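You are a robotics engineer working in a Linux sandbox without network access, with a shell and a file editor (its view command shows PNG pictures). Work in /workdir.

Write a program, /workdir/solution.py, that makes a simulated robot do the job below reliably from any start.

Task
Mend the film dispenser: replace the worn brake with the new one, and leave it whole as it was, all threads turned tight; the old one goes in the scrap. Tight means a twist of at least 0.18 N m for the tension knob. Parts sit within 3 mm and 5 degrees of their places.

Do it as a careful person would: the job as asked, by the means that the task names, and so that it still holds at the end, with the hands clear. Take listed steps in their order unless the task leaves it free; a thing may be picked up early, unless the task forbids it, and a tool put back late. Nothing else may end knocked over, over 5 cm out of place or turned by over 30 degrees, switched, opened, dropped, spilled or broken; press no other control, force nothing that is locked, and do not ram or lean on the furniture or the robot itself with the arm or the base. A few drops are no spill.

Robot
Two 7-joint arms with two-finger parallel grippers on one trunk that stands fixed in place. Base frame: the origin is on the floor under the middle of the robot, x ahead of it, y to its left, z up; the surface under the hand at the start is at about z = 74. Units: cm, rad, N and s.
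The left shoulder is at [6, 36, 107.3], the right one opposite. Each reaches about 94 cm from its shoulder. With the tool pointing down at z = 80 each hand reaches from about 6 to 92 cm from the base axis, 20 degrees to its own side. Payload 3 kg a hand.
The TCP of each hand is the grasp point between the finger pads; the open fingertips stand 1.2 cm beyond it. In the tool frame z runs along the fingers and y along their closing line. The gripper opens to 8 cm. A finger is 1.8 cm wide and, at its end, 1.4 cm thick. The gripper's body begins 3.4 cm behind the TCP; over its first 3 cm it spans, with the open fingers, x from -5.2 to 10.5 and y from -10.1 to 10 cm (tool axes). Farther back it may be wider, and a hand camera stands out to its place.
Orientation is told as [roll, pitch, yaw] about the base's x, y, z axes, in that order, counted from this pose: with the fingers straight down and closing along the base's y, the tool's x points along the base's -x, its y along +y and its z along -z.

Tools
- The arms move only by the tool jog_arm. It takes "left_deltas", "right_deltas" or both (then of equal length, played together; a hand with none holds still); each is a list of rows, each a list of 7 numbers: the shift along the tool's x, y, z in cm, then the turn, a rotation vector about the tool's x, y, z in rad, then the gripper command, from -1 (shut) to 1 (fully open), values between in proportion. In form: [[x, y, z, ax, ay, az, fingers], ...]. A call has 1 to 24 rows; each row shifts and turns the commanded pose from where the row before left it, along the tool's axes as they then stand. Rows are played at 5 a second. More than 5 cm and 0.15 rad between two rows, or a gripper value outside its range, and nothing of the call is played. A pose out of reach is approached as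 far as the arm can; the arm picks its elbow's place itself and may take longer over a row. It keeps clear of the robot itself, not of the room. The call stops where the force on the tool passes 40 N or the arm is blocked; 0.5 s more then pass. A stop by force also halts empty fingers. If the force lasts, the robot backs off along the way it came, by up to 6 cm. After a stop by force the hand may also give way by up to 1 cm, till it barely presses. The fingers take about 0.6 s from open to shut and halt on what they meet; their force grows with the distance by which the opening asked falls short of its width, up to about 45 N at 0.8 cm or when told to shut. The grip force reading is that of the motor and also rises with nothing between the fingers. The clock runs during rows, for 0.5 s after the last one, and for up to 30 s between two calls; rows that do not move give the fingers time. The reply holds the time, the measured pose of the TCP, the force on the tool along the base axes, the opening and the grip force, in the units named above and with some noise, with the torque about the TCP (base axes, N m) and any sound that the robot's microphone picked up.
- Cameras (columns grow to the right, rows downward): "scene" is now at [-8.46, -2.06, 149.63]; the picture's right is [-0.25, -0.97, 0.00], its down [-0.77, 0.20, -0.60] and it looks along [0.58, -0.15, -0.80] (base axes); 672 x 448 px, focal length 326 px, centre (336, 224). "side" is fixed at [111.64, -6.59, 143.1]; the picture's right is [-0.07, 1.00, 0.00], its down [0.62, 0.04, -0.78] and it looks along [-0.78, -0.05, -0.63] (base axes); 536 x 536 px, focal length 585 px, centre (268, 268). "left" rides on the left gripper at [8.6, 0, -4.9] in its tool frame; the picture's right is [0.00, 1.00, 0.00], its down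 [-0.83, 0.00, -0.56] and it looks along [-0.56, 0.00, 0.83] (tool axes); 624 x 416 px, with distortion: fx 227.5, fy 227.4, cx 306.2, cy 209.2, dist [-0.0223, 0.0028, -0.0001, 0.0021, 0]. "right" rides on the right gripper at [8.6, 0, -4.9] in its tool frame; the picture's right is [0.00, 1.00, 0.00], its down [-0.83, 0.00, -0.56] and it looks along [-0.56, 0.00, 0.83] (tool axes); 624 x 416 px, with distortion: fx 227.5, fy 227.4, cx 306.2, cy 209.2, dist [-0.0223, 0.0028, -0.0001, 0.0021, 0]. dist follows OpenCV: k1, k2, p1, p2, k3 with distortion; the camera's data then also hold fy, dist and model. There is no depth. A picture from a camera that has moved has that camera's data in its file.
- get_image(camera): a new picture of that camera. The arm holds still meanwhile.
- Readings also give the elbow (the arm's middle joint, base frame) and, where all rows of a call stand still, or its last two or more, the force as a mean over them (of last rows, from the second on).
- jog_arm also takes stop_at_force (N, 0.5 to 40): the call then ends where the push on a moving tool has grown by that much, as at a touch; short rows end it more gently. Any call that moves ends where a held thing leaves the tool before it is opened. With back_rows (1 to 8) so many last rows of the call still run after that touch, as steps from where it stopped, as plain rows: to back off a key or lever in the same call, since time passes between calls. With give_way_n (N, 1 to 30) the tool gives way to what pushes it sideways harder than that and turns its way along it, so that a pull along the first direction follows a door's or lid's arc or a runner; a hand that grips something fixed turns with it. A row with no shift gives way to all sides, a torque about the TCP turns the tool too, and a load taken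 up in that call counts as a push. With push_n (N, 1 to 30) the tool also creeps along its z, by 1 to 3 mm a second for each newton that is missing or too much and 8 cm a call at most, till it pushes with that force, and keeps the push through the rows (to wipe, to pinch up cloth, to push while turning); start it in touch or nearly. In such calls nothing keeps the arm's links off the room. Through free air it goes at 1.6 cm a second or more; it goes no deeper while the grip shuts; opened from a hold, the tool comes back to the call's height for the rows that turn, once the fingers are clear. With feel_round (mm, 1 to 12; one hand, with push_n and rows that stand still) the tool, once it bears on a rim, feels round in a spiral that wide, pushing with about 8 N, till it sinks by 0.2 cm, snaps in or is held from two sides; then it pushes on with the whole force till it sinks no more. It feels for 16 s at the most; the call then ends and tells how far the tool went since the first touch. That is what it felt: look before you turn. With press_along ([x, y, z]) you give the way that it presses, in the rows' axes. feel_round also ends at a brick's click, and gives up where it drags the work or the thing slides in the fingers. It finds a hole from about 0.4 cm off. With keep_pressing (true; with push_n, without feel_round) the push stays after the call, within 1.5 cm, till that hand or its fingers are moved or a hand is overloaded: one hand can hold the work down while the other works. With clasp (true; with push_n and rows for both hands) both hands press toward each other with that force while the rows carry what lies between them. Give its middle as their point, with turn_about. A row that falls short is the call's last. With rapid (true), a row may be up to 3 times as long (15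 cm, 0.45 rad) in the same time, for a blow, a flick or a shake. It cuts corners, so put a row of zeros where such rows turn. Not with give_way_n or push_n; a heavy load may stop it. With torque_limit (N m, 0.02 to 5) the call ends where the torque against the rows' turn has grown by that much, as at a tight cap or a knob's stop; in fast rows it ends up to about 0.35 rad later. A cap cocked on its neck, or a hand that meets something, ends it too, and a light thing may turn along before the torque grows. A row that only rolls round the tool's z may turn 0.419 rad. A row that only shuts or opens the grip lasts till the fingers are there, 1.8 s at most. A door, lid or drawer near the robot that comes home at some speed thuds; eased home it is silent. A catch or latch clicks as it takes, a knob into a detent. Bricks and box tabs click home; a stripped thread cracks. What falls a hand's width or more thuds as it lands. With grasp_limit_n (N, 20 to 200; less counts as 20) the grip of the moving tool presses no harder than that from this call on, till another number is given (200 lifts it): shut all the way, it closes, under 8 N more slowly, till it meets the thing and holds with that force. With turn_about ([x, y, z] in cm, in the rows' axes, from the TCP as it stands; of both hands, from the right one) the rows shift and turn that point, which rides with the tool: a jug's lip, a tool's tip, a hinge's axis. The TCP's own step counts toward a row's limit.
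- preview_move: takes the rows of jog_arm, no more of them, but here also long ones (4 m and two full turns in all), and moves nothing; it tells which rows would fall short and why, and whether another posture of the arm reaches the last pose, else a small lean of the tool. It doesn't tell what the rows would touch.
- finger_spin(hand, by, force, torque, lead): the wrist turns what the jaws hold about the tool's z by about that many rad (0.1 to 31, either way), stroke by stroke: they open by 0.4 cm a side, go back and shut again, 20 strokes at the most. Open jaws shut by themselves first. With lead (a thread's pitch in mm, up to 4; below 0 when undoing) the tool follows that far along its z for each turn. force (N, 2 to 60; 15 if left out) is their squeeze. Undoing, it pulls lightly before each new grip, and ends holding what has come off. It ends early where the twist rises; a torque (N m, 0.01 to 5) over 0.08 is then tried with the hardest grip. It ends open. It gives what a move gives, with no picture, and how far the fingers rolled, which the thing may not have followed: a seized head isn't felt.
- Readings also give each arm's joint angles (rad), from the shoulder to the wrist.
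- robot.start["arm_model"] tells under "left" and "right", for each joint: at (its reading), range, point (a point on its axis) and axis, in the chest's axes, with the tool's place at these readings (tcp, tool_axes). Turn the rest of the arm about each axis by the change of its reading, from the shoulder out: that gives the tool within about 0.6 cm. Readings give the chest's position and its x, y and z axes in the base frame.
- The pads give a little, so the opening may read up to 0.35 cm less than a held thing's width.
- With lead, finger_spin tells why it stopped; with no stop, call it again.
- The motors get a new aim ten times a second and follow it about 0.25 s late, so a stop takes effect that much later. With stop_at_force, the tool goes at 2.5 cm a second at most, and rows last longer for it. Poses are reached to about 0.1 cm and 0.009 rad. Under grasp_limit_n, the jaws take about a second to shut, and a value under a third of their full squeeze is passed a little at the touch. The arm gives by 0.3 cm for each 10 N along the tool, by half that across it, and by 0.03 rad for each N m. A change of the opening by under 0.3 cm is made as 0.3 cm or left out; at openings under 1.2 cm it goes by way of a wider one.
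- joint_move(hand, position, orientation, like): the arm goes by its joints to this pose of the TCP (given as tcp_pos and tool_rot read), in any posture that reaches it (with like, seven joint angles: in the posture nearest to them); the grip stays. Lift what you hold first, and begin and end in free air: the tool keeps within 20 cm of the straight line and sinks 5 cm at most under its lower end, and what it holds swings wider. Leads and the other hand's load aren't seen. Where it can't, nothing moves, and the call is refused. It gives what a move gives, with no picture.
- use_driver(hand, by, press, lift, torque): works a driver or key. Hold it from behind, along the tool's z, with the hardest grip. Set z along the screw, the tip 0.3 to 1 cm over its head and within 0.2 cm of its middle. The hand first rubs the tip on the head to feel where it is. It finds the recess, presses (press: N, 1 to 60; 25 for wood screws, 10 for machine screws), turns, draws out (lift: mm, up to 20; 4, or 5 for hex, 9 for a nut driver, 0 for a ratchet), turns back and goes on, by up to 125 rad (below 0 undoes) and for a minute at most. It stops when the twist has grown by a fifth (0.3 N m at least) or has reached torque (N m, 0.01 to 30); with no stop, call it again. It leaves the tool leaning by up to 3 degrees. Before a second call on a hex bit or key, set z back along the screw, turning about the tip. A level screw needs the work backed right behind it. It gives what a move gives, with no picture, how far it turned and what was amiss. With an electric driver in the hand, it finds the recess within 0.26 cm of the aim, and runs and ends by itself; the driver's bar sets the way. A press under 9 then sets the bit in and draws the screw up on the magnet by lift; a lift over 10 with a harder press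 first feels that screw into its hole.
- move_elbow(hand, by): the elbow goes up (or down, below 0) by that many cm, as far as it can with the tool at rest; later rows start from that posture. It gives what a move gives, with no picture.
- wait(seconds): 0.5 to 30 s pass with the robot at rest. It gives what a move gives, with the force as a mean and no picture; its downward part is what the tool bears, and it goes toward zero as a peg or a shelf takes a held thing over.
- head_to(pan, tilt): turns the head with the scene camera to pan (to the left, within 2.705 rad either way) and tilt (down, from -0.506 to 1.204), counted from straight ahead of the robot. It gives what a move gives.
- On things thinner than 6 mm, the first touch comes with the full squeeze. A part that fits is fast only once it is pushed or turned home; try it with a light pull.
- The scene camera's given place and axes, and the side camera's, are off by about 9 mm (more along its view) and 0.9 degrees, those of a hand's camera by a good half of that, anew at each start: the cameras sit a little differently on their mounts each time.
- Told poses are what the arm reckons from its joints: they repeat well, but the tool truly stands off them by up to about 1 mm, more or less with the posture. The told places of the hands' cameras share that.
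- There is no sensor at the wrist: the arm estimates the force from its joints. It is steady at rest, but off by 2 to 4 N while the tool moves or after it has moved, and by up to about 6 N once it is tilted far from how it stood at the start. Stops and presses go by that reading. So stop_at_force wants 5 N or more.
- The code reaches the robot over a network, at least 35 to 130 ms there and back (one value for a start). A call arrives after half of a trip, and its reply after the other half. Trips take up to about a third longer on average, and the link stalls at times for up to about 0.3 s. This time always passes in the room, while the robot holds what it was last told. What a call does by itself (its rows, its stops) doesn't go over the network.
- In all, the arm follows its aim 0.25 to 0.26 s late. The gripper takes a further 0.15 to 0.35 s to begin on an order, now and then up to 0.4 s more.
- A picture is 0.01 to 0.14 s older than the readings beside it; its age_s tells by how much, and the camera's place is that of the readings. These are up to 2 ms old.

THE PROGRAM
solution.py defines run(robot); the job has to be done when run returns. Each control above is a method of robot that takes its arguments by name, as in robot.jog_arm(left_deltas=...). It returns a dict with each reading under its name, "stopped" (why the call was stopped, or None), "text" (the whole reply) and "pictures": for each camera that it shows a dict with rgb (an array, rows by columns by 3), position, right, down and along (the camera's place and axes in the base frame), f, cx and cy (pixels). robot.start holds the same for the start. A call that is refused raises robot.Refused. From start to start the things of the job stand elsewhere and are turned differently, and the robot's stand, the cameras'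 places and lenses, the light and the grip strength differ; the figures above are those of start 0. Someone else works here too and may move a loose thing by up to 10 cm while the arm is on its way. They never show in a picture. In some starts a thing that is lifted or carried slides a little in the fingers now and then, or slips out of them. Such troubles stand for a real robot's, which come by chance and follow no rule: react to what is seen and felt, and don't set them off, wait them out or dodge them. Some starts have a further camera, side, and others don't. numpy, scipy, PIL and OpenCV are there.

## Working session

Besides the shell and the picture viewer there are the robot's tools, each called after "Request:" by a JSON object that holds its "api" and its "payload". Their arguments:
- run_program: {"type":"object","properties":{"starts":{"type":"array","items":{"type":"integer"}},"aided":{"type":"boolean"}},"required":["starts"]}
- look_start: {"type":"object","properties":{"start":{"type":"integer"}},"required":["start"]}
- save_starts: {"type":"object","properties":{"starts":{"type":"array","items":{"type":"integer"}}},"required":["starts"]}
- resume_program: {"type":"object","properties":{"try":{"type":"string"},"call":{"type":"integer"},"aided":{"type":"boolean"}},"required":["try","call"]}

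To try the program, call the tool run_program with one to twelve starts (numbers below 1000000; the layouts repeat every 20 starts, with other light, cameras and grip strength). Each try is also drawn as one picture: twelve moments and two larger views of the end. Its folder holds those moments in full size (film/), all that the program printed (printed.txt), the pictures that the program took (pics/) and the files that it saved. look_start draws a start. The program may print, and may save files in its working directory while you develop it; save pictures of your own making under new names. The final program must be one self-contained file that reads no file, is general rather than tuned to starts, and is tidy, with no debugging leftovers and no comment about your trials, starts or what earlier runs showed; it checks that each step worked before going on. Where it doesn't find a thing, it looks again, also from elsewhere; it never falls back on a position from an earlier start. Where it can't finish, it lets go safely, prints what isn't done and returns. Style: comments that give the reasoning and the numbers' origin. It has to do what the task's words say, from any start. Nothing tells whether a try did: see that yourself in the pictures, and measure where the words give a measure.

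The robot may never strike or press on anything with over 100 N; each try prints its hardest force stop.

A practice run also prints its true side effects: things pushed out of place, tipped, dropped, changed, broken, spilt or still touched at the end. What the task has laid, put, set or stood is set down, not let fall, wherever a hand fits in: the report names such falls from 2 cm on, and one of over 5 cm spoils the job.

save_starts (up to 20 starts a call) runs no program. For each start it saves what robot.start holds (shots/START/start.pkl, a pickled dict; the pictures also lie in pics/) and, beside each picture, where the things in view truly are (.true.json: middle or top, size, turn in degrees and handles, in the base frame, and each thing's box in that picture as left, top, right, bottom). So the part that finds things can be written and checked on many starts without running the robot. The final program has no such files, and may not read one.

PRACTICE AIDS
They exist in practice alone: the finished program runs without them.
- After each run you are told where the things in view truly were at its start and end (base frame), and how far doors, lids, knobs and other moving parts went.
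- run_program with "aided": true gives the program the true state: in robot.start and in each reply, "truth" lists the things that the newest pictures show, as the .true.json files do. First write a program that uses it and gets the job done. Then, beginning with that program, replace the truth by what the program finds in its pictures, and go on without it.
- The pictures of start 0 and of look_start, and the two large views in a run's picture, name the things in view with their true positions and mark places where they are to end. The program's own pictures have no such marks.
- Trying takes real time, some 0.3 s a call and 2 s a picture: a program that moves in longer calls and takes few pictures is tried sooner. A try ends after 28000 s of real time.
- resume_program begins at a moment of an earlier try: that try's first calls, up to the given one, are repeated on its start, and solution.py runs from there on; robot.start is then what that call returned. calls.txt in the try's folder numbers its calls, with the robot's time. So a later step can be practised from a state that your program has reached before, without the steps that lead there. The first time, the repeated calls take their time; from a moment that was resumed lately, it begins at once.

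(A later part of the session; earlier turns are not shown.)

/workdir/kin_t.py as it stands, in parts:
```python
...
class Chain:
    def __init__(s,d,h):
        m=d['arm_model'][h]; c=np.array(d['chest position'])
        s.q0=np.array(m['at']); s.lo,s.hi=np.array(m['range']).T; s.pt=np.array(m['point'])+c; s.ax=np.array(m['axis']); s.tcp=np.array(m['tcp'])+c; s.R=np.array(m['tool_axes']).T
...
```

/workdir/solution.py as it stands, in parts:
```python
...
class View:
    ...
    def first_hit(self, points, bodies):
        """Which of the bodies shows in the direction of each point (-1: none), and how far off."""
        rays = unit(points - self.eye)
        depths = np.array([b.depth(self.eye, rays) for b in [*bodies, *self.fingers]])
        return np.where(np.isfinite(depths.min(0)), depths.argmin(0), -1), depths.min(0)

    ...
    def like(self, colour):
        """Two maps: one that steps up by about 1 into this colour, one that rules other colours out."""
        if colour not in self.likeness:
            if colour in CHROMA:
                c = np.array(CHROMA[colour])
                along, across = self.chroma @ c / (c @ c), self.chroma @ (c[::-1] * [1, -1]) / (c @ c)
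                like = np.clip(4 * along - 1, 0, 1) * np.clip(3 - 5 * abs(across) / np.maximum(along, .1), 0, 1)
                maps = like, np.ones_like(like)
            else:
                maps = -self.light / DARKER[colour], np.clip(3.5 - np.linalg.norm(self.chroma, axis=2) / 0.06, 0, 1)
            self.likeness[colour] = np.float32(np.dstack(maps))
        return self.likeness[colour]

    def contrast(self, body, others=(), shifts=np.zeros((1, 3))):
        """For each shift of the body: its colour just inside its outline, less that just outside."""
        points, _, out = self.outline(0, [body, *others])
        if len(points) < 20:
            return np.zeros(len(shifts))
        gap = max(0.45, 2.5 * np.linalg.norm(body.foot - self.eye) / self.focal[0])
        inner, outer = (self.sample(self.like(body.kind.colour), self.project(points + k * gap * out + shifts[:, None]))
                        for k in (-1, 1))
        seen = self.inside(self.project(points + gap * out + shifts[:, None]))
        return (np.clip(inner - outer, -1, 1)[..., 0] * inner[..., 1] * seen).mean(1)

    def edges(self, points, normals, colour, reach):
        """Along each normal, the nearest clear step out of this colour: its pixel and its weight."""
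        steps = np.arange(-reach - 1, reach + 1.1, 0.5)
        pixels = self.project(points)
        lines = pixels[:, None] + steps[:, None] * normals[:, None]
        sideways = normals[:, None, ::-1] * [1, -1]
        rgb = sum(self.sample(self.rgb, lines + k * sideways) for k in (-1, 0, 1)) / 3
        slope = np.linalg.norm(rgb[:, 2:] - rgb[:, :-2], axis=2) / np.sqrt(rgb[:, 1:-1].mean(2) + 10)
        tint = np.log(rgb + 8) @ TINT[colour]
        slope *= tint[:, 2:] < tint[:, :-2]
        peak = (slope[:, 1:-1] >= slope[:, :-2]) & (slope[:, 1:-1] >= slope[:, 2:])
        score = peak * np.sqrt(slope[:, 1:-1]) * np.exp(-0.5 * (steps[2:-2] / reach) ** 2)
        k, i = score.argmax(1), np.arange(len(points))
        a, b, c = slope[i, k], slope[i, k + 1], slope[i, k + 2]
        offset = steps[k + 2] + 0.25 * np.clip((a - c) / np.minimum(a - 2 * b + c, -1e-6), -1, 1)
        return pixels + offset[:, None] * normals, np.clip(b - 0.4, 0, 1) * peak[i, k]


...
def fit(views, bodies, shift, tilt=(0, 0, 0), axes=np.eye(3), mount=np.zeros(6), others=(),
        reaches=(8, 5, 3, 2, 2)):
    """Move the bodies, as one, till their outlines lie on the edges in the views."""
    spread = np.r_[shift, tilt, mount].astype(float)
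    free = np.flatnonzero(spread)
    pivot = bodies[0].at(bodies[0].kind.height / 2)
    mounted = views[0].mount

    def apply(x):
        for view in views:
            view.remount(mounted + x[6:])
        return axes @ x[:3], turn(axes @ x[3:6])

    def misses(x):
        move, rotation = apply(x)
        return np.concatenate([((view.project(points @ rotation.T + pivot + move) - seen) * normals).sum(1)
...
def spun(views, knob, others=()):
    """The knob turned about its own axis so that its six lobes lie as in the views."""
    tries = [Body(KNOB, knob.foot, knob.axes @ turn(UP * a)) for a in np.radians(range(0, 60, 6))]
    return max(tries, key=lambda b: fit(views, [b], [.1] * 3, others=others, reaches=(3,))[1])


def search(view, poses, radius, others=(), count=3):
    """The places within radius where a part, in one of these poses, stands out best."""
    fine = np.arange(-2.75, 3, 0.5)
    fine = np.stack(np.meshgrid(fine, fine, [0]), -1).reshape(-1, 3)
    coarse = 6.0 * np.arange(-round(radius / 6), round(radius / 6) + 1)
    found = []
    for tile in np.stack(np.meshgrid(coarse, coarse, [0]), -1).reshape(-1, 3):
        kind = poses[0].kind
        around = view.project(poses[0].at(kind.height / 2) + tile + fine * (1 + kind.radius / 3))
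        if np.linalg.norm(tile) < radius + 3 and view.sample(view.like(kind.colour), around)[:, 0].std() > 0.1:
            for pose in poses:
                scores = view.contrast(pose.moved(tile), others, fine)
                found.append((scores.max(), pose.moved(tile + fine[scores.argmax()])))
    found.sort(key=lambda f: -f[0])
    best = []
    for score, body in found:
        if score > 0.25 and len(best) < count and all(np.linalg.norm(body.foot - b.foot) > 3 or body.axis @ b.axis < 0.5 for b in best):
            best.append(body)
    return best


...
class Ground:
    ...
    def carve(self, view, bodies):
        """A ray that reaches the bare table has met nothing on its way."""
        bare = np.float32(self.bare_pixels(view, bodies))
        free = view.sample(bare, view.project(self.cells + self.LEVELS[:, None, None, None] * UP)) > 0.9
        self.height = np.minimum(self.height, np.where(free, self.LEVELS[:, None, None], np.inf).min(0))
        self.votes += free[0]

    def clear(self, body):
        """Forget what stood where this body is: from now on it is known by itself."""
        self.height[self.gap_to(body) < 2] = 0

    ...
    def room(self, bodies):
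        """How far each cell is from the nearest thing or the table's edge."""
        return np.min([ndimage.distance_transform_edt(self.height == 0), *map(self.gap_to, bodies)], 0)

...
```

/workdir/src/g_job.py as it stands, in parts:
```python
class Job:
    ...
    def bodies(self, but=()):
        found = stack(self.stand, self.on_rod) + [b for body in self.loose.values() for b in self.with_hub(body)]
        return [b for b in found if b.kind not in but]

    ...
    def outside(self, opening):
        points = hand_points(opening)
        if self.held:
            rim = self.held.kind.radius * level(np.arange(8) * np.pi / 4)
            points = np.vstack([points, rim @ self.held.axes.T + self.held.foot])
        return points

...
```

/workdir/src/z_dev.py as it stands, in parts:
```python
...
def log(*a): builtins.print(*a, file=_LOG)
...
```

View /workdir/v/a.png

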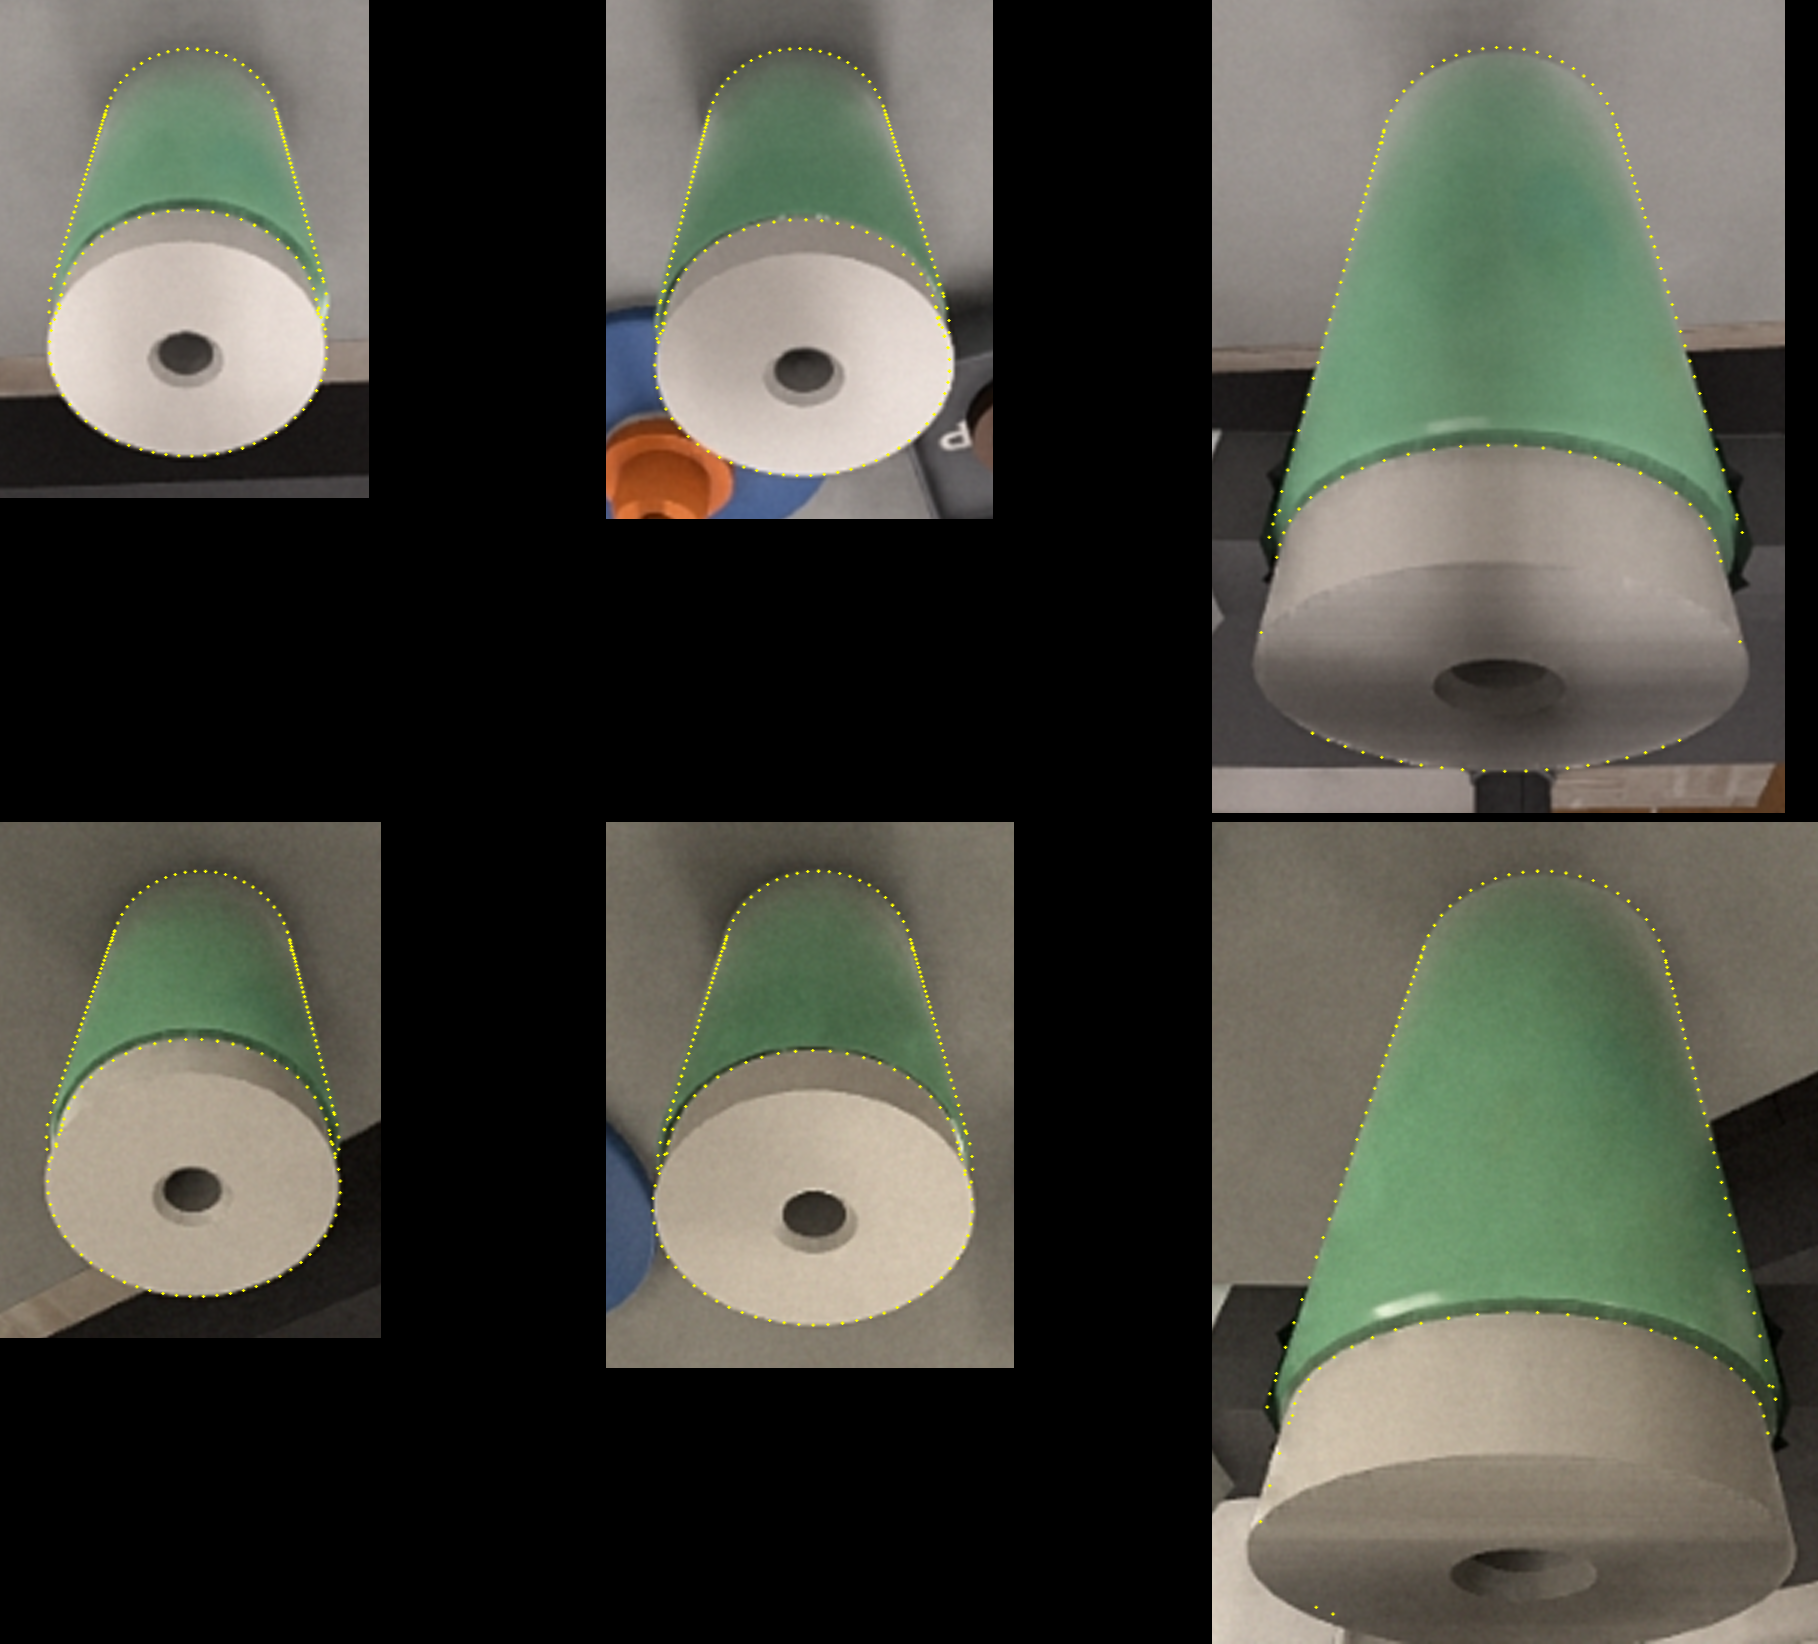

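```bash
cd /workdir && cp -r src src_old && cat > src/a_base.py <<'E'
"""Mend the film dispenser: swap its worn brake for the new one.

The dispenser is a round stand with a threaded rod. On the rod sit, from below, the brake, the
film roll with the top hub in it, and the tension knob. The right hand unscrews the knob, stands
knob and roll on the table, sets the worn brake in the scrap tray, and builds the stack up again
on the new brake.

Parts are found by fitting their known outlines to the pictures of the hand's camera. The job
runs as a loop that always does the step which the state of things calls for, so a part that was
moved, has slid or has fallen only adds steps: it is looked for, stood up and taken again.

Units are cm, rad and N; places are in the base frame unless a name or comment says otherwise.
"""
import cv2
import numpy as np
from scipy import ndimage
from scipy.spatial.transform import Rotation

TABLE = 74.0                                # height of the table's top, as given
UP = np.array([0.0, 0.0, 1.0])
FINGERS_DOWN = np.diag([-1.0, 1.0, -1.0])   # the tool's axes at roll = pitch = yaw = 0


class Trouble(Exception):
    """A step did not work."""


class Dropped(Trouble):
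    """The part has left the fingers."""


def unit(v):
    return v / np.maximum(np.linalg.norm(v, axis=-1, keepdims=True), 1e-9)


def apart(a, b):
    """The distance between places, seen from above."""
    return np.linalg.norm((a - b)[..., :2], axis=-1)


def level(angle):
    """The level unit vector(s) that point at this angle from the base's x."""
    return np.stack([np.cos(angle), np.sin(angle), np.zeros_like(angle)], -1)


def circle(count):
    return level(np.arange(count) * 2 * np.pi / count)


def grid(steps):
    """Level shifts: all pairs of these steps along x and y."""
    return np.stack(np.meshgrid(steps, steps, [0], indexing='ij'), -1).reshape(-1, 3)


def turn(rotvec):
    return cv2.Rodrigues(np.asarray(rotvec, float))[0]


def tool_axes(angles):
    return Rotation.from_euler('xyz', angles).as_matrix() @ FINGERS_DOWN
E
cat > src/b_parts.py <<'E'


# ---------------------------------------------------------------- the parts

class Kind:
    """A kind of part, as a pile of cylinders (radius, foot, top) with its underside at 0.

    lying is the angle of its axis from upright when it lies on its side, lobes the share by
    which a six-lobed rim strays from its circle, blur how well its outline is defined (cm).
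    """

    def __init__(self, name, colour, cylinders, lying=np.pi / 2, lobes=0.0, blur=0.1):
        self.name, self.colour, self.lying, self.lobes, self.blur = name, colour, lying, lobes, blur
        self.cylinders = np.array(cylinders, float)
        self.radius = self.cylinders[:, 0].max()
        self.height = self.cylinders[:, 2].max()

    def width_at(self, height):
        """What the fingers close on at this height; their tips reach 1.2 cm beyond the TCP."""
        radius, foot, top = self.cylinders.T
        return 2 * radius[(foot < height + 1.2) & (top > height - 1.2)].max()


# The sizes are those of this make of dispenser. A brake is a flange with a chamfered boss on it
# (under the new one's flange is a dark pad, 3 mm thick), the hub the same the other way up. On
# its side either rests on both rims, which slants its axis by about 27 degrees.
DISC = Kind('stand', 'blue', [(6.82, 0.2, 0.85)])
ROD = Kind('rod', None, [(0.5, 0.85, 15.3)])
WORN = Kind('worn brake', 'brown', [(2.7, 0, 1.2), (1.8, 1.2, 2.9), (1.55, 2.9, 3.2)], lying=2.04)
NEW = Kind('new brake', 'orange', [(2.7, 0.3, 1.2), (1.8, 1.2, 2.9), (1.55, 2.9, 3.2)], lying=2.04)
ROLL = Kind('film roll', 'green', [(2.9, 0, 10)])
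HUB = Kind('top hub', 'white', [(1.8, 0, 2), (2.7, 2, 3.2)], lying=1.1)
KNOB = Kind('tension knob', 'black', [(1.5, 0, 0.8), (2.19, 0.8, 2.4)], lobes=0.045)
TRAY = Kind('scrap tray', 'grey', [(7.5, 0, 2.8)], blur=0.35)
FINGER = Kind('finger', None, [(1.25, -1.0, 1.3), (1.6, -3.5, -1.0)])

SEAT = {DISC: 0, ROD: 0, WORN: 1.6, NEW: 1.6, ROLL: 2.8, HUB: 10.8, KNOB: 14.0}   # over the table
THREAD = 0.9        # the knob stands this much over its seat where its thread begins
LEAD = 0.15         # the rod's thread is M10 x 1.5
TRAY_FLOOR = 0.4


class Body:
    """A part with a pose: the middle of its underside, and its axes (z is its own axis)."""

    def __init__(self, kind, foot, axes=np.eye(3)):
        self.kind, self.foot, self.axes = kind, np.array(foot, float), axes

    @property
    def axis(self):
        return self.axes[:, 2]

    @property
    def middle(self):
        return self.at(self.kind.height / 2)

    @property
    def lowest(self):
        radius, foot, top = self.kind.cylinders.T
        rims = np.minimum(foot * self.axis[2], top * self.axis[2]) - radius * np.hypot(*self.axis[:2])
        return self.foot[2] + min(rims.min(), 0)

    def at(self, height):
        return self.foot + height * self.axis

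    def moved(self, shift, rotation=np.eye(3), pivot=0.0):
        return type(self)(self.kind, pivot + rotation @ (self.foot - pivot) + shift, rotation @ self.axes)

    def seen_from(self, pos, axes):
        """The same body in the frame of a tool with this place and these axes."""
        return self.moved(-pos).moved(0, axes.T)

    def reversed(self):
        return self.moved(0, turn(np.pi * self.axes[:, 0]), self.middle)

    def resting_on(self, spot):
        return self.moved(spot - [*self.middle[:2], self.lowest])

    def gap_to(self, points):
        """How far the points lie outside the footprint."""
        spine = self.at(np.linspace(0, self.kind.height, 5)[:, None])
        return apart(points[..., None, :], spine).min(-1) - self.kind.radius

    def depth(self, eye, rays):
        """How far each unit ray from the eye goes till it meets this body (inf: never)."""
        radius, foot, top = self.kind.cylinders.T
        o, d = (eye - self.foot) @ self.axes, rays @ self.axes
        a = (d[:, :2] ** 2).sum(1)[:, None] + 1e-12
        b = (d[:, :2] @ o[:2])[:, None]
        root = b * b - a * (o[:2] @ o[:2] - radius ** 2)
        half = np.sqrt(np.maximum(root, 0))
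        caps = (np.array([foot, top])[:, None] - o[2]) / (d[:, 2:] + 1e-12)
        near = np.maximum((-b - half) / a, caps.min(0))
        far = np.minimum((-b + half) / a, caps.max(0))
        return np.where((root > 0) & (near < far) & (near > 0), near, np.inf).min(1)

    def contour(self, eye):
        """Points on the rims and on the flanks' outlines: on the plain cylinders, on the lobed
        shape, and 1 mm within the body; and the outline's direction at each."""
        o = (eye - self.foot) @ self.axes
        rim = np.linspace(0, 2 * np.pi, 60, endpoint=False)
        rows = []
        for r, foot, top in self.kind.cylinders:
            rows += [np.c_[rim, np.tile([r, z, inward], (60, 1))] for z, inward in ((foot, 1), (top, -1))]
            if np.hypot(*o[:2]) > r and not self.kind.lobes:
                for side in (-1, 1):
                    angle = np.arctan2(o[1], o[0]) + side * np.arccos(r / np.hypot(*o[:2]))
                    rows += [[[angle, r, z, 0]] for z in np.arange(foot + 0.2, top - 0.1, 0.3)]
        angle, r, z, inward = np.vstack(rows).T[:, :, None]
        out = level(angle[:, 0])
        plain = out * r + z * UP
        lobed = plain + out * r * self.kind.lobes * np.cos(6 * angle) * (r == self.kind.radius)
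        inner = plain + 0.1 * (inward * UP - out)
        tangent = np.where(inward != 0, np.cross(UP, out), UP)
        return (*(p @ self.axes.T + self.foot for p in (plain, lobed, inner)), tangent @ self.axes.T)


class Tray(Body):
    """The scrap tray: an open box with a 3 mm rim and rounded corners, which the outline skips."""
    HALF = np.array([4.8, 6.3])

    def gap_to(self, points):
        return (abs((points - self.foot) @ self.axes[:, :2]) - self.HALF).max(-1)

    def depth(self, eye, rays):
        o, d = (eye - self.foot) @ self.axes, rays @ self.axes
        walls = (np.array([[*-self.HALF, 0], [*self.HALF, self.kind.height]])[:, None] - o) / (d + 1e-12)
        near, far = walls.min(0).max(1), walls.max(0).min(1)
        return np.where((near < far) & (near > 0), near, np.inf)

    def contour(self, eye):
        out = np.repeat(circle(4), 24, 0)
        tangent = np.cross(UP, out)
        along, top = np.tile(np.linspace(-0.8, 0.8, 12), 8)[:, None], np.arange(96)[:, None] // 12 % 2
        plain = (out + along * tangent) * [*self.HALF, 0] + top * self.kind.height * UP
        inner = plain - 0.1 * out + (0.1 - 0.2 * top) * UP
        return (*(p @ self.axes.T + self.foot for p in (plain, plain, inner)), tangent @ self.axes.T)


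def stack(foot, kinds):
    """The stand at this place with these parts in their seats."""
    return [Body(kind, foot + SEAT[kind] * UP) for kind in (DISC, ROD, *kinds)]


def hub_in(roll):
    return Body(HUB, roll.at(SEAT[HUB] - SEAT[ROLL]), roll.axes)


def ways_to_rest(kind, spot):
    """A part on this spot: upright, upside down, and on its side in twelve directions."""
    headings = np.arange(12) * np.pi / 6
    if kind is TRAY:
        return [Tray(TRAY, spot, turn(UP * heading / 2)) for heading in headings]
    upright = Body(kind, spot)
    lying = [upright.moved(0, turn(UP * heading) @ turn([0, kind.lying, 0])) for heading in headings]
    return [body.resting_on(spot) for body in (upright, upright.reversed(), *lying)]
E
cat > src/c_view.py <<'E'


# ---------------------------------------------------------------- pictures

# The parts' colours as log(red / green) and log(blue / green), against the picture's median:
# such ratios stay the same under any brightness or colour cast.
CHROMA = {'blue': (-0.26, 0.32), 'green': (-0.36, -0.17), 'orange': (0.58, -0.58), 'brown': (0.3, -0.17)}
# Colourless parts are told by how much darker than the table they are at least, in log brightness.
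DARKER = {'black': 0.4, 'grey': 0.35, 'white': -0.2}
# The mix of log red, green and blue that falls on the way out of a part of each colour.
TINT = {'blue': (-1, 0, 1), 'orange': (1, 0, -1), 'brown': (1, 0, -1), 'green': (-0.7, 1, -0.3),
        'white': (1, 0, 0), 'black': (-0.3, -0.3, -0.4), 'grey': (-0.3, -0.3, -0.4)}


class View:
    """A picture with its camera. mount is how far the camera sits off its told place: a shift
    and a rotation vector in its own axes."""

    def __init__(self, picture, mount=np.zeros(6), fingers=()):
        self.rgb = cv2.GaussianBlur(np.float32(picture['rgb']), (0, 0), 0.7)
        self.told_axes = np.column_stack([picture[k] for k in ('right', 'down', 'along')])
        self.told_eye = np.array(picture['position'], float)
        self.focal = np.array([picture['f'], picture.get('fy', picture['f'])])
        self.centre = np.array([picture['cx'], picture['cy']])
        self.dist = np.array(picture.get('dist', np.zeros(5)), float)
        self.fingers = list(fingers)
        logs = np.log(self.rgb + 8)     # the 8 keeps the grain of dark pixels out of the ratios
        self.light = logs.mean(2)
        self.chroma = logs[..., ::2] - logs[..., 1:2]
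        self.chroma -= np.median(self.chroma[::4, ::4].reshape(-1, 2), 0)
        self.likeness = {}
        self.remount(mount)

    def remount(self, mount):
        self.mount = mount
        self.eye = self.told_eye + self.told_axes @ mount[:3]
        self.axes = self.told_axes @ turn(mount[3:])

    def scale(self, point):
        """Pixels for each cm at this point."""
        return self.focal[0] / np.linalg.norm(point - self.eye)

    def project(self, points):
        """The pixels of points, by OpenCV's lens model; those behind the camera land far outside."""
        local = (points - self.eye) @ self.axes
        x, y = np.moveaxis(np.clip(local[..., :2] / np.maximum(local[..., 2:], 1e-3), -3, 3), -1, 0)
        k1, k2, p1, p2, k3 = self.dist
        rr = np.minimum(x * x + y * y, 4)
        gain = 1 + rr * (k1 + rr * (k2 + rr * k3))
        bent = np.stack([x * gain + 2 * p1 * x * y + p2 * (rr + 2 * x * x),
                         y * gain + p1 * (rr + 2 * y * y) + 2 * p2 * x * y], -1)
        return np.where(local[..., 2:] > 0.5, bent * self.focal + self.centre, -1e3)

    def inside(self, pixels, margin=2):
        return ((pixels > margin) & (pixels < np.array(self.rgb.shape[1::-1]) - 1 - margin)).all(-1)

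    @staticmethod
    def sample(image, pixels):
        flat = np.float32(pixels.reshape(-1, 2))
        rows = np.resize(flat, (len(flat) // 1000 + 1, 1000, 2))    # remap limits its side lengths
        values = cv2.remap(image, rows, None, cv2.INTER_LINEAR).reshape(-1, *image.shape[2:])
        return values[:len(flat)].reshape(pixels.shape[:-1] + image.shape[2:])

    def first_hit(self, points, bodies):
        """Which of the bodies shows in the direction of each point (-1: none), and how far off."""
        rays = unit(points - self.eye)
        depths = np.array([b.depth(self.eye, rays) for b in [*bodies, *self.fingers]])
        return np.where(np.isfinite(depths.min(0)), depths.argmin(0), -1), depths.min(0)

    def outline(self, index, bodies):
        """The visible outline of one of the bodies: its points, with their outward normals in the
        picture and in space. A point is on it if the body shows just within it and not beyond."""
        plain, points, inner, tangent = bodies[index].contour(self.eye)
        out = unit(np.cross(tangent, plain - self.eye))
        out *= np.sign(((plain - inner) * out).sum(1))[:, None]
        within = self.first_hit(plain - 0.02 * out, bodies)[0]
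        beyond, depth = self.first_hit(plain + 0.04 * out, bodies)
        pixels = self.project(points)
        keep = ((within == index) & (beyond != index) & self.inside(pixels, 8)
                & (depth > np.linalg.norm(plain - self.eye, axis=1) - 0.3))
        normal = unit(self.project(points + 0.02 * tangent) - pixels)[:, ::-1] * [1, -1]
        normal *= np.sign(((self.project(points + 0.02 * out) - pixels) * normal).sum(1))[:, None]
        return points[keep], normal[keep], out[keep]

    def like(self, colour):
        """Two maps: one that steps up by about 1 into this colour, one that rules other colours out."""
        if colour not in self.likeness:
            if colour in CHROMA:
                # Half the colour's strength is enough; its hue may be off by some 25 degrees.
                c = np.array(CHROMA[colour])
                along, across = self.chroma @ c / (c @ c), self.chroma @ (c[::-1] * [1, -1]) / (c @ c)
                like = np.clip(4 * along - 1, 0, 1) * np.clip(3 - 5 * abs(across) / np.maximum(along, 0.1), 0, 1)
                maps = like, np.ones_like(like)
            else:
                tinted = np.linalg.norm(self.chroma, axis=2)
                maps = -self.light / DARKER[colour], np.clip(3.5 - tinted / 0.06, 0, 1)
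            self.likeness[colour] = np.float32(np.dstack(maps))
        return self.likeness[colour]

    def contrast(self, body, others=(), shifts=np.zeros((1, 3))):
        """For each shift of the body: its colour just inside its outline, less that just outside."""
        points, _, out = self.outline(0, [body, *others])
        if len(points) < 20:
            return np.zeros(len(shifts))
        gap = max(0.45, 2.5 / self.scale(body.foot))    # wider than the blur and the search's steps
        inner, outer = (self.project(points + side * gap * out + shifts[:, None]) for side in (-1, 1))
        like = self.like(body.kind.colour)
        within, beyond = self.sample(like, inner), self.sample(like, outer)
        return (np.clip(within - beyond, -1, 1)[..., 0] * within[..., 1] * self.inside(outer)).mean(1)

    def edges(self, points, normals, colour, reach):
        """Along each normal, the nearest clear step out of this colour: its pixel and its weight."""
        steps = np.arange(-reach - 1, reach + 1.1, 0.5)
        pixels = self.project(points)
        lines = pixels[:, None] + steps[:, None] * normals[:, None]
        sideways = normals[:, None, ::-1] * [1, -1]
        rgb = sum(self.sample(self.rgb, lines + k * sideways) for k in (-1, 0, 1)) / 3
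        # Grain grows with the root of the brightness; in these units it stays under about 0.4.
        slope = np.linalg.norm(rgb[:, 2:] - rgb[:, :-2], axis=2) / np.sqrt(rgb[:, 1:-1].mean(2) + 10)
        tint = np.log(rgb + 8) @ TINT[colour]
        slope *= tint[:, 2:] < tint[:, :-2]
        peak = (slope[:, 1:-1] >= slope[:, :-2]) & (slope[:, 1:-1] >= slope[:, 2:])
        score = peak * np.sqrt(slope[:, 1:-1]) * np.exp(-0.5 * (steps[2:-2] / reach) ** 2)
        k, i = score.argmax(1), np.arange(len(points))
        a, b, c = slope[i, k], slope[i, k + 1], slope[i, k + 2]
        offset = steps[k + 2] + 0.25 * np.clip((a - c) / np.minimum(a - 2 * b + c, -1e-6), -1, 1)
        return pixels + offset[:, None] * normals, np.clip(b - 0.4, 0, 1) * peak[i, k]


def fit(views, bodies, shift, tilt=(0, 0, 0), axes=np.eye(3), mount=np.zeros(6), others=(), reaches=(3, 2, 2)):
    """Move the bodies, as one, till their outlines lie on the edges in the views.

    shift and tilt (along and about axes) and mount tell how far off each number may be; 0 holds it
    fixed. Each round looks for edges within its reach (pixels) and takes robust Gauss-Newton steps.
    Returns the moved bodies, and the share of their outline that has met an edge.
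    """
    spread = np.r_[shift, tilt, mount].astype(float)
    free = np.flatnonzero(spread)
    pivot, mounted = bodies[0].middle, views[0].mount

    def apply(x):
        for view in views:
            view.remount(mounted + x[6:])
        return axes @ x[:3], turn(axes @ x[3:6])

    def misses(x):
        move, rotation = apply(x)
        return np.concatenate([((view.project(points @ rotation.T + pivot + move) - seen) * normals).sum(1)
                               for view, points, normals, seen, _ in matches])

    x = np.zeros(12)
    for reach in reaches:
        move, rotation = apply(x)
        placed = [b.moved(move, rotation, pivot) for b in bodies]
        matches = []
        for view in views:
            for index, body in enumerate(placed):
                points, normals, _ = view.outline(index, [*placed, *others])
                if body.kind.colour and len(points):
                    matches.append((view, (points - pivot - move) @ rotation, normals,
                                    *view.edges(points, normals, body.kind.colour, reach)))
        if not matches:
            apply(0 * x)
            return bodies, 0.0
        clear = np.concatenate([m[4] for m in matches])
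        slopes = np.column_stack([misses(x + 1e-3 * spread * np.eye(12)[i]) for i in free])
        slopes = (slopes - misses(x)[:, None]) / 1e-3
        for _ in range(4):
            miss = misses(x)
            weight = clear / (1 + (miss / (0.3 * reach)) ** 2) / 2
            x[free] -= spread[free] * np.linalg.solve(slopes.T @ (slopes * weight[:, None]) + np.eye(len(free)),
                                                      slopes.T @ (weight * miss) + x[free] / spread[free])
    met = np.exp(-2 * (misses(x) / reaches[-1]) ** 2) * (clear > 0)
    return [b.moved(*apply(x), pivot) for b in bodies], float(met.mean())


def spun(views, knob, others=()):
    """The knob turned about its own axis so that its six lobes lie as in the views."""
    turned = [Body(KNOB, knob.foot, knob.axes @ turn(UP * a)) for a in np.radians(range(0, 60, 6))]
    return max(turned, key=lambda b: fit(views, [b], [0.1] * 3, others=others, reaches=(3, 2))[1])


def refine(views, body, shift, tilt, others):
    """Fit a part that is known to within 6 mm. Its score (0 to 1) is how much of its outline
    meets an edge, times how well its colour stands out."""
    kind = body.kind
    reaches = np.maximum(np.maximum([0.6, 0.4, 0.2, 0.1], kind.blur) * views[0].scale(body.foot), 2).round()
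    (body,), quality = fit(views, [body], shift, tilt, others=others, reaches=reaches)
    if kind is KNOB:
        (body,), quality = fit(views, [spun(views, body, others)], shift, tilt, others=others, reaches=reaches[2:])
    return body, quality * np.mean([view.contrast(body, others)[0] for view in views])


def search(view, poses, radius, others=(), count=3):
    """The places within radius where a part, in one of these poses, stands out best.

    An outline keeps its shape over a few cm, so it is worked out once for each tile of 6 cm and
    tried there in steps of 5 mm. Tiles that are all of one colour are skipped.
    """
    kind, fine = poses[0].kind, grid(np.arange(-2.75, 3, 0.5))
    found = []
    for tile in grid(6.0 * np.arange(-round(radius / 6), round(radius / 6) + 1)):
        around = view.project(poses[0].middle + tile + fine * (1 + kind.radius / 3))
        if np.linalg.norm(tile) < radius + 3 and view.sample(view.like(kind.colour), around)[:, 0].std() > 0.1:
            for pose in poses:
                scores = view.contrast(pose.moved(tile), others, fine)
                found.append((pose.moved(tile + fine[scores.argmax()]), scores.max()))
    best = []
    for body, score in sorted(found, key=lambda f: -f[1]):
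        if score > 0.25 and len(best) < count and all(apart(body.middle, b.middle) > 3 for b, _ in best):
            best.append((body, score))
    return best


def locate(view, poses, radius, others=(), slack=0.05):
    """The best fitting part near these poses, with its score, or (None, 0). One view tells no
    height, so that is held to within slack. Only what isn't round from above may turn."""
    turning = 0.1 * (poses[0].kind is TRAY or abs(poses[0].axis[2]) < 0.9)
    results = [refine([view], body, (1, 1, slack), (0, 0, turning), others)
               for body, _ in search(view, poses, radius, others)]
    return max(results, key=lambda r: r[1], default=(None, 0.0))
E
cat > src/d_map.py <<'E'


# ---------------------------------------------------------------- everything else on the table

class Ground:
    """How high unknown things may stand round the dispenser, in cells of 1 cm.

    It begins as full, up to 30 cm, and each picture carves away what it shows to be free.
    """
    LEVELS = np.array([0, 1, 2, 3, 4, 5, 6, 8, 10, 12, 15, 18, 22, 26, 30], float)
    SPAN = 55

    def __init__(self, middle):
        side = 2 * self.SPAN + 1
        self.middle = middle
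        self.cells = middle + grid(np.arange(side) - self.SPAN).reshape(side, side, 3)
        self.height = np.full((side, side), self.LEVELS[-1])
        self.votes = np.zeros((side, side))     # how often a cell was seen bare

    def bare_pixels(self, view, bodies):
        """The pixels that show the table's top: smooth, of the grey that surrounds the stand (give
        or take a soft shadow), and joined to those surroundings."""
        ring = self.middle + np.vstack([radius * circle(60) for radius in (9, 12, 15)])
        ring = view.project(ring[view.first_hit(ring, bodies)[0] < 0])
        ring = ring[view.inside(ring)]
        chroma, light = cv2.GaussianBlur(view.chroma, (0, 0), 1.5), cv2.GaussianBlur(view.light, (0, 0), 0.8)
        if len(ring) < 30:
            return np.zeros(light.shape, np.uint8)
        grey, bright = np.median(view.sample(chroma, ring), 0), np.median(view.sample(light, ring))
        plain = ((np.linalg.norm(chroma - grey, axis=2) < 0.04) & (np.hypot(*np.gradient(light)) < 0.035)
                 & (light > bright - 0.45) & (light < bright + 0.35))
        plain = cv2.morphologyEx(np.uint8(plain), cv2.MORPH_OPEN, np.ones((3, 3)))
        for body in [*bodies, *view.fingers]:
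            corners = view.project(body.contour(view.eye)[0])
            if (corners > -999).all():
                cv2.fillConvexPoly(plain, cv2.convexHull(np.int32(corners)), 0)
        labels = cv2.connectedComponents(plain, connectivity=4)[1]
        hits = np.bincount(labels[tuple(np.int32(ring[:, ::-1].T))], minlength=labels.max() + 1)
        hits[0] = 0
        return cv2.morphologyEx(np.uint8(hits[labels] >= 4), cv2.MORPH_CLOSE, np.ones((3, 3)))

    def carve(self, view, bodies):
        """A ray that reaches the bare table has met nothing on its way."""
        bare = np.float32(self.bare_pixels(view, bodies))
        free = view.sample(bare, view.project(self.cells + self.LEVELS[:, None, None, None] * UP)) > 0.9
        self.height = np.minimum(self.height, np.where(free, self.LEVELS[:, None, None], np.inf).min(0))
        self.votes += free[0]

    def clear(self, body):
        """Forget what stood where this body is: from now on it is known by itself."""
        self.height[body.gap_to(self.cells) < 2] = 0

    def index(self, points):
        cell = np.clip(np.rint(points - self.middle)[..., :2] + self.SPAN, 0, 2 * self.SPAN)
        return tuple(np.moveaxis(cell.astype(int), -1, 0))

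    def is_bare(self, point):
        return self.height[self.index(point)] == 0

    def room(self, bodies):
        """How far each cell is from the nearest thing or the table's edge."""
        gaps = [body.gap_to(self.cells) for body in bodies]
        return np.min([ndimage.distance_transform_edt(self.height == 0), *gaps], 0)

    def obstacles(self, bodies):
        """The likely height of each cell with these bodies on the table, widened by a cell.

        The slanting rays leave a roof over every flat thing, which rises by about 1.3 cm for each
        cm inward; it is taken off, down to 3 cm. On the robot's side of the table is only air.
        """
        inward = ndimage.distance_transform_edt(self.height > 0)
        height = np.maximum(self.height - 1.3 * inward, np.minimum(self.height, 3))
        table = np.zeros(height.shape, np.uint8)
        cv2.fillConvexPoly(table, cv2.convexHull(np.int32(np.argwhere(self.votes >= 2)[:, ::-1])), 1)
        height[(table == 0) & (self.cells[..., 0] < self.middle[0])] = 0
        for body in bodies:
            tall = (body.contour(self.middle)[0] - self.middle)[:, 2].max()
            height = np.maximum(height, tall * (body.gap_to(self.cells) < 0.7))
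        return ndimage.maximum_filter(height, footprint=ndimage.generate_binary_structure(2, 1))

    def clash(self, bodies, points):
        """For each set of points: how deep they lie in obstacles (plus 5 mm), summed, in cm."""
        height = self.obstacles(bodies)[self.index(points)]
        return (np.clip(height + 0.5 - (points[..., 2] - self.middle[2]), 0, 4) * (height > 0)).sum(-1)
E
cat > src/e_hand.py <<'E'


# ---------------------------------------------------------------- the arm

class Hand:
    """One arm. A pose is (position, [roll, pitch, yaw]). The hand keeps the commanded pose, from
    which jog_arm's rows count; its yaw is not wrapped, so that it tells how the wrist is wound."""

    def __init__(self, robot, side):
        self.robot, self.side, self.readings = robot, side, {}
        self.note(robot.start)
        joints = self.readings[side + '_joint angles']
        self.angles = np.array([0, 0, joints[0] + joints[2] - joints[6]])   # the upright joints
        self.opening, self.held_width = 8.0, None
        self.follow()

    def note(self, reply):
        self.readings.update(reply)
        self.at = np.array(self.readings[self.side + '_tcp_pos'], float)
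        self.axes = tool_axes(self.readings[self.side + '_tool_rot'])
        self.twist = self.readings[self.side + '_wrist_torque'][2]
        self.width = self.readings[self.side + '_gripper_width']

    def call(self, name, **arguments):
        try:
            reply = getattr(self.robot, name)(**arguments)
        except self.robot.Refused as refusal:
            raise Trouble('%s was refused: %s' % (name, refusal))
        self.note(reply)
        # On a held part the opening changes by no more than the pads give, 3.5 mm.
        if self.held_width and (self.width < self.held_width - 0.7 or 'left the tool' in str(reply.get('stopped'))):
            self.held_width = None
            self.follow()
            raise Dropped('the part slipped out of the fingers')
        return reply

    def follow(self):
        """Take the measured pose for the commanded one, as the robot does after a stop."""
        angles = np.array(self.readings[self.side + '_tool_rot'], float)
        angles[2] += 2 * np.pi * np.round((self.angles[2] - angles[2]) / (2 * np.pi))
        self.pos, self.angles = self.at.copy(), angles

    def poses(self, way, step, twist):
        """The way (a list of poses) from the commanded pose on, in steps no longer than these."""
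        poses = [(self.pos, self.angles)]
        for pos, angles in way:
            pos0, angles0 = poses[-1]
            length = max(np.linalg.norm(pos - pos0) / step, np.linalg.norm(angles - angles0) / twist)
            count = int(np.ceil(length - 1e-3))
            poses += [(pos0 + (pos - pos0) * k / count, angles0 + (angles - angles0) * k / count)
                      for k in range(1, count + 1)]
        return poses

    def rows(self, poses):
        fingers = float(np.clip(self.opening / 4 - 1, -1, 1))
        rows = []
        for (pos0, angles0), (pos, angles) in zip(poses, poses[1:]):
            axes = tool_axes(angles0)
            rotation = Rotation.from_matrix(axes.T @ tool_axes(angles)).as_rotvec()
            rows.append([*map(float, (pos - pos0) @ axes), *map(float, rotation), fingers])
        return rows

    def play(self, poses, **options):
        """Jog through the poses, 24 rows to a call. Returns why the arm was stopped, or None."""
        rows = self.rows(poses)
        for first in range(0, len(rows), 24):
            reply = self.call('jog_arm', **{self.side + '_deltas': rows[first:first + 24]}, **options)
            if reply['stopped']:
                return reply['stopped']
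        self.pos, self.angles = poses[-1]
        return None

    def can_follow(self, way):
        rows = self.rows(self.poses(way, 25, 0.6))[:24]
        return not rows or 'fall short' not in self.call('preview_move', **{self.side + '_deltas': rows})['text']

    def move(self, way, step=4.5, twist=0.35, opening=None):
        """Go along the way through free air, after setting the opening if one is given."""
        poses = self.poses(way, step, twist)
        if opening is not None:
            self.opening = opening
            poses.insert(0, poses[0])   # a row that stands still lasts till the fingers are there
        stopped = self.play(poses, rapid=twist > 0.15)
        # Press and pull bend the arm by a few mm; more than 1.2 cm or 0.1 rad is a miss.
        if stopped or np.linalg.norm(self.at - self.pos) > 1.2 or np.trace(self.axes.T @ tool_axes(self.angles)) < 2.99:
            self.follow()
            raise Trouble('the arm did not reach its pose (%s)' % (stopped or 'out of reach'))

    def settle(self, pos, angles):
        """Go to a pose close by, counting from the measured one, till it is within 0.8 mm."""
        for _ in range(3):
            self.follow()
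            self.move([(pos, angles)], 1.5, 0.08)
            if np.linalg.norm(self.at - pos) < 0.08:
                break

    def rise(self, by):
        self.move([(self.pos + by * UP, self.angles)], 2.5, 0.1)

    def feel(self, height, limit, slack=0.0):
        """Go straight up or down to this height of the TCP, unless the push grows by limit.

        The force is only an estimate, and a part rubs on the rod, so a stop more than slack short
        is tried again as long as that gets any further. True if the hand came within slack.
        """
        while True:
            before = self.at[2]
            poses = self.poses([(np.array([*self.pos[:2], height]), self.angles)], 0.4, 0.1)
            if not self.play(poses, stop_at_force=limit):
                return abs(self.at[2] - height) < slack + 0.5
            self.pos = np.array([*self.pos[:2], self.at[2]])
            if abs(self.at[2] - height) < slack or abs(self.at[2] - height) > abs(before - height) - 0.3:
                return abs(self.at[2] - height) < slack

    def grip(self, opening):
        self.held_width = None
        self.move([], twist=0.1, opening=opening)
E
cat > src/f_plan.py <<'E'


# ---------------------------------------------------------------- grips and poses

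SHOULDER = np.array([6.0, -36.0, 107.3])    # the right one, as given
UPPER_ARM, FOREARM = 32.7, 39.3             # from the arm model


def grip_of(kind, height, pitch=0.0, ahead=0.0):
    """An upright part in the tool's frame, with the TCP this high above its underside."""
    return Body(kind, [-ahead, 0, -height]).seen_from(0 * UP, tool_axes([0, pitch, 0]))


# Knob, hub and roll are taken from above: the knob with the fingertips 5 mm over the hub, the hub
# with them just over the roll, the roll as deep as the rod's tip lets the palm come. A brake sits
# 10 cm under the rod's tip, so it is taken by its boss from the side. There the pitch has little
# play: with more the gripper's body meets the table, with less the camera meets the rod's tip.
GRIP = {KNOB: grip_of(KNOB, 1.75), HUB: grip_of(HUB, 3.35), ROLL: grip_of(ROLL, 9.5),
        WORN: grip_of(WORN, 3.0, 1.13, 0.7), NEW: grip_of(NEW, 3.0, 1.13, 0.7)}


def width_of(grip):
    return grip.kind.width_at(-grip.foot @ grip.axis)


def hand_points(opening):
    """Points on the outside of the hand, in the tool's frame, after the gripper's given sizes."""
    fingers = [(x, side * (opening / 2 + out), z) for x in (-0.9, 0.9) for side in (-1, 1)
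               for out, z in ((0, 1.2), (1.4, 1.2), (2.2, -1.5))]
    palm = [(x, y, z) for y in range(-10, 11, 2) for x, z in ((-2, -3.5), (2, -3.5), (-3, -7), (3, -7))]
    plug = [(-5.2, y, z) for y in (-1.5, 0, 1.5) for z in (-4.5, -6.5, -8.4)]
    camera = [(x, y, z) for y in (-2, 2) for x, z in ((5, -7), (7.5, -6), (10.5, -4.2), (11.5, -6))]
    wrist = [(x, y, z) for x, y, _ in 4.8 * circle(8) for z in (-12, -16, -21)]
    return np.array(fingers + palm + plug + camera + wrist, float)


def wrist_and_elbow(pose):
    """The arm keeps its elbow as high as it can. The wrist's joint lies 21 cm behind the TCP and
    8.8 cm off the tool's axis, toward the elbow (arm model)."""
    along = tool_axes(pose[1])[:, 2]
    wrist = flange = pose[0] - 21 * along
    for _ in range(2):
        reach, toward = np.linalg.norm(wrist - SHOULDER), unit(wrist - SHOULDER)
        foot = min((UPPER_ARM ** 2 - FOREARM ** 2 + reach ** 2) / (2 * reach), UPPER_ARM)
        elbow = SHOULDER + foot * toward + np.sqrt(max(UPPER_ARM ** 2 - foot ** 2, 0)) * unit(UP - toward * toward[2])
        wrist = flange + 8.8 * unit(elbow - flange - along * ((elbow - flange) @ along))
    return wrist, elbow


def arm_points(pose, points):
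    """These points of the tool's frame, and the underside of wrist and forearm, at this pose."""
    wrist, elbow = wrist_and_elbow(pose)
    belly = np.vstack([-6.5 * UP, 5 * circle(6) - 5 * UP, 9.5 * circle(10) - 2 * UP])
    forearm = [belly + wrist + along * unit(elbow - wrist) for along in (0, 6, 12)]
    return np.vstack([points @ tool_axes(pose[1]).T + pose[0], *forearm])


def hangs_down(pitch):
    """How far the hand reaches below its TCP at this pitch."""
    return -(hand_points(8) @ tool_axes([0, pitch, 0])[2]).min()


def upright_pitch(grip):
    x, _, z = FINGERS_DOWN @ grip.axis
    return -np.arctan2(x, z)


def pose_for(grip, spot, yaw, pitch=None):
    """The pose that rests a part, held like this, on the spot: upright, unless a pitch is given."""
    angles = np.array([0, upright_pitch(grip) if pitch is None else pitch, yaw])
    part = grip.moved(0, tool_axes(angles))
    return spot - [*part.middle[:2], part.lowest], angles


def parking_pitch(grip):
    """The pitch that sets a held part down as upright as it can with the hand off the table."""
    for pitch in np.linspace(np.clip(upright_pitch(grip), -0.6, 1.6), 0, 25):
        if pose_for(grip, 0 * UP, 0, pitch)[0][2] > hangs_down(pitch) + 0.1:
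            break
    return pitch


def bearing(point):
    return np.arctan2(point[1] - SHOULDER[1], point[0] - SHOULDER[0])


def yaws_at(point):
    return bearing(point) + np.radians(np.arange(-175, 200, 7.5))


def strain(pose):
    """0 for a pose that the right arm takes with ease, about 1 near a limit.

    With the fingers down, the last joint's range lets the yaw go from 2.08 under to 3.65 over the
    bearing, and elbow and reach keep the wrist between 33 and 78 cm from the shoulder. A slanting
    hand has its wrist lower, and a narrower range.
    """
    pos, (_, pitch, yaw) = pose
    twist = yaw - bearing(pos)
    wrist = apart(pos - 21 * tool_axes(pose[1])[:, 2], SHOULDER)
    if pitch < 0.4:
        return max(0, -1.2 - twist, twist - 2.7) / 0.7 + max(0, 38 - wrist) / 7 + max(0, wrist - 74) / 4
    return max(0, abs(twist) - 2.6) / 0.35 + max(0, 44 - wrist) / 14 + max(0, wrist - 66) / 7


def grasps(part, table):
    """Poses that take a part however it lies, and how far from upright each lets it be set down.

    The fingers close level and across its axis, near the end that is to be the top (on a part that
    is upside down: near the one that is). Pitching the hand then turns the part by up to 1.7 rad.
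    """
    point = part.at(part.kind.height * (0.88 if part.axis[2] > -0.8 else 0.12))
    yaws = yaws_at(point)
    if abs(part.axis[2]) < 0.9:
        headings = np.arctan2(part.axis[1], part.axis[0]) + np.pi * np.arange(-2, 3)
        yaws = headings[(headings > yaws[0] - 0.1) & (headings < yaws[-1])]
    poses, tilts = [], []
    for pitch in np.arange(-0.6, 1.15, 0.1):
        # The pads are 1.8 cm wide: they still hold if the table keeps the TCP 6 mm higher.
        higher = max(0, table + 0.2 + hangs_down(pitch) - point[2])
        for yaw in yaws[::1 + len(yaws) // 20] if higher < 0.6 else ():
            poses.append((point + higher * UP, np.array([0, pitch, yaw])))
            grip = part.seen_from(poses[-1][0], tool_axes(poses[-1][1]))
            tilts.append(abs(upright_pitch(grip) - parking_pitch(grip)))
    return poses, np.array(tilts)
E
```

```text
(no output)
```

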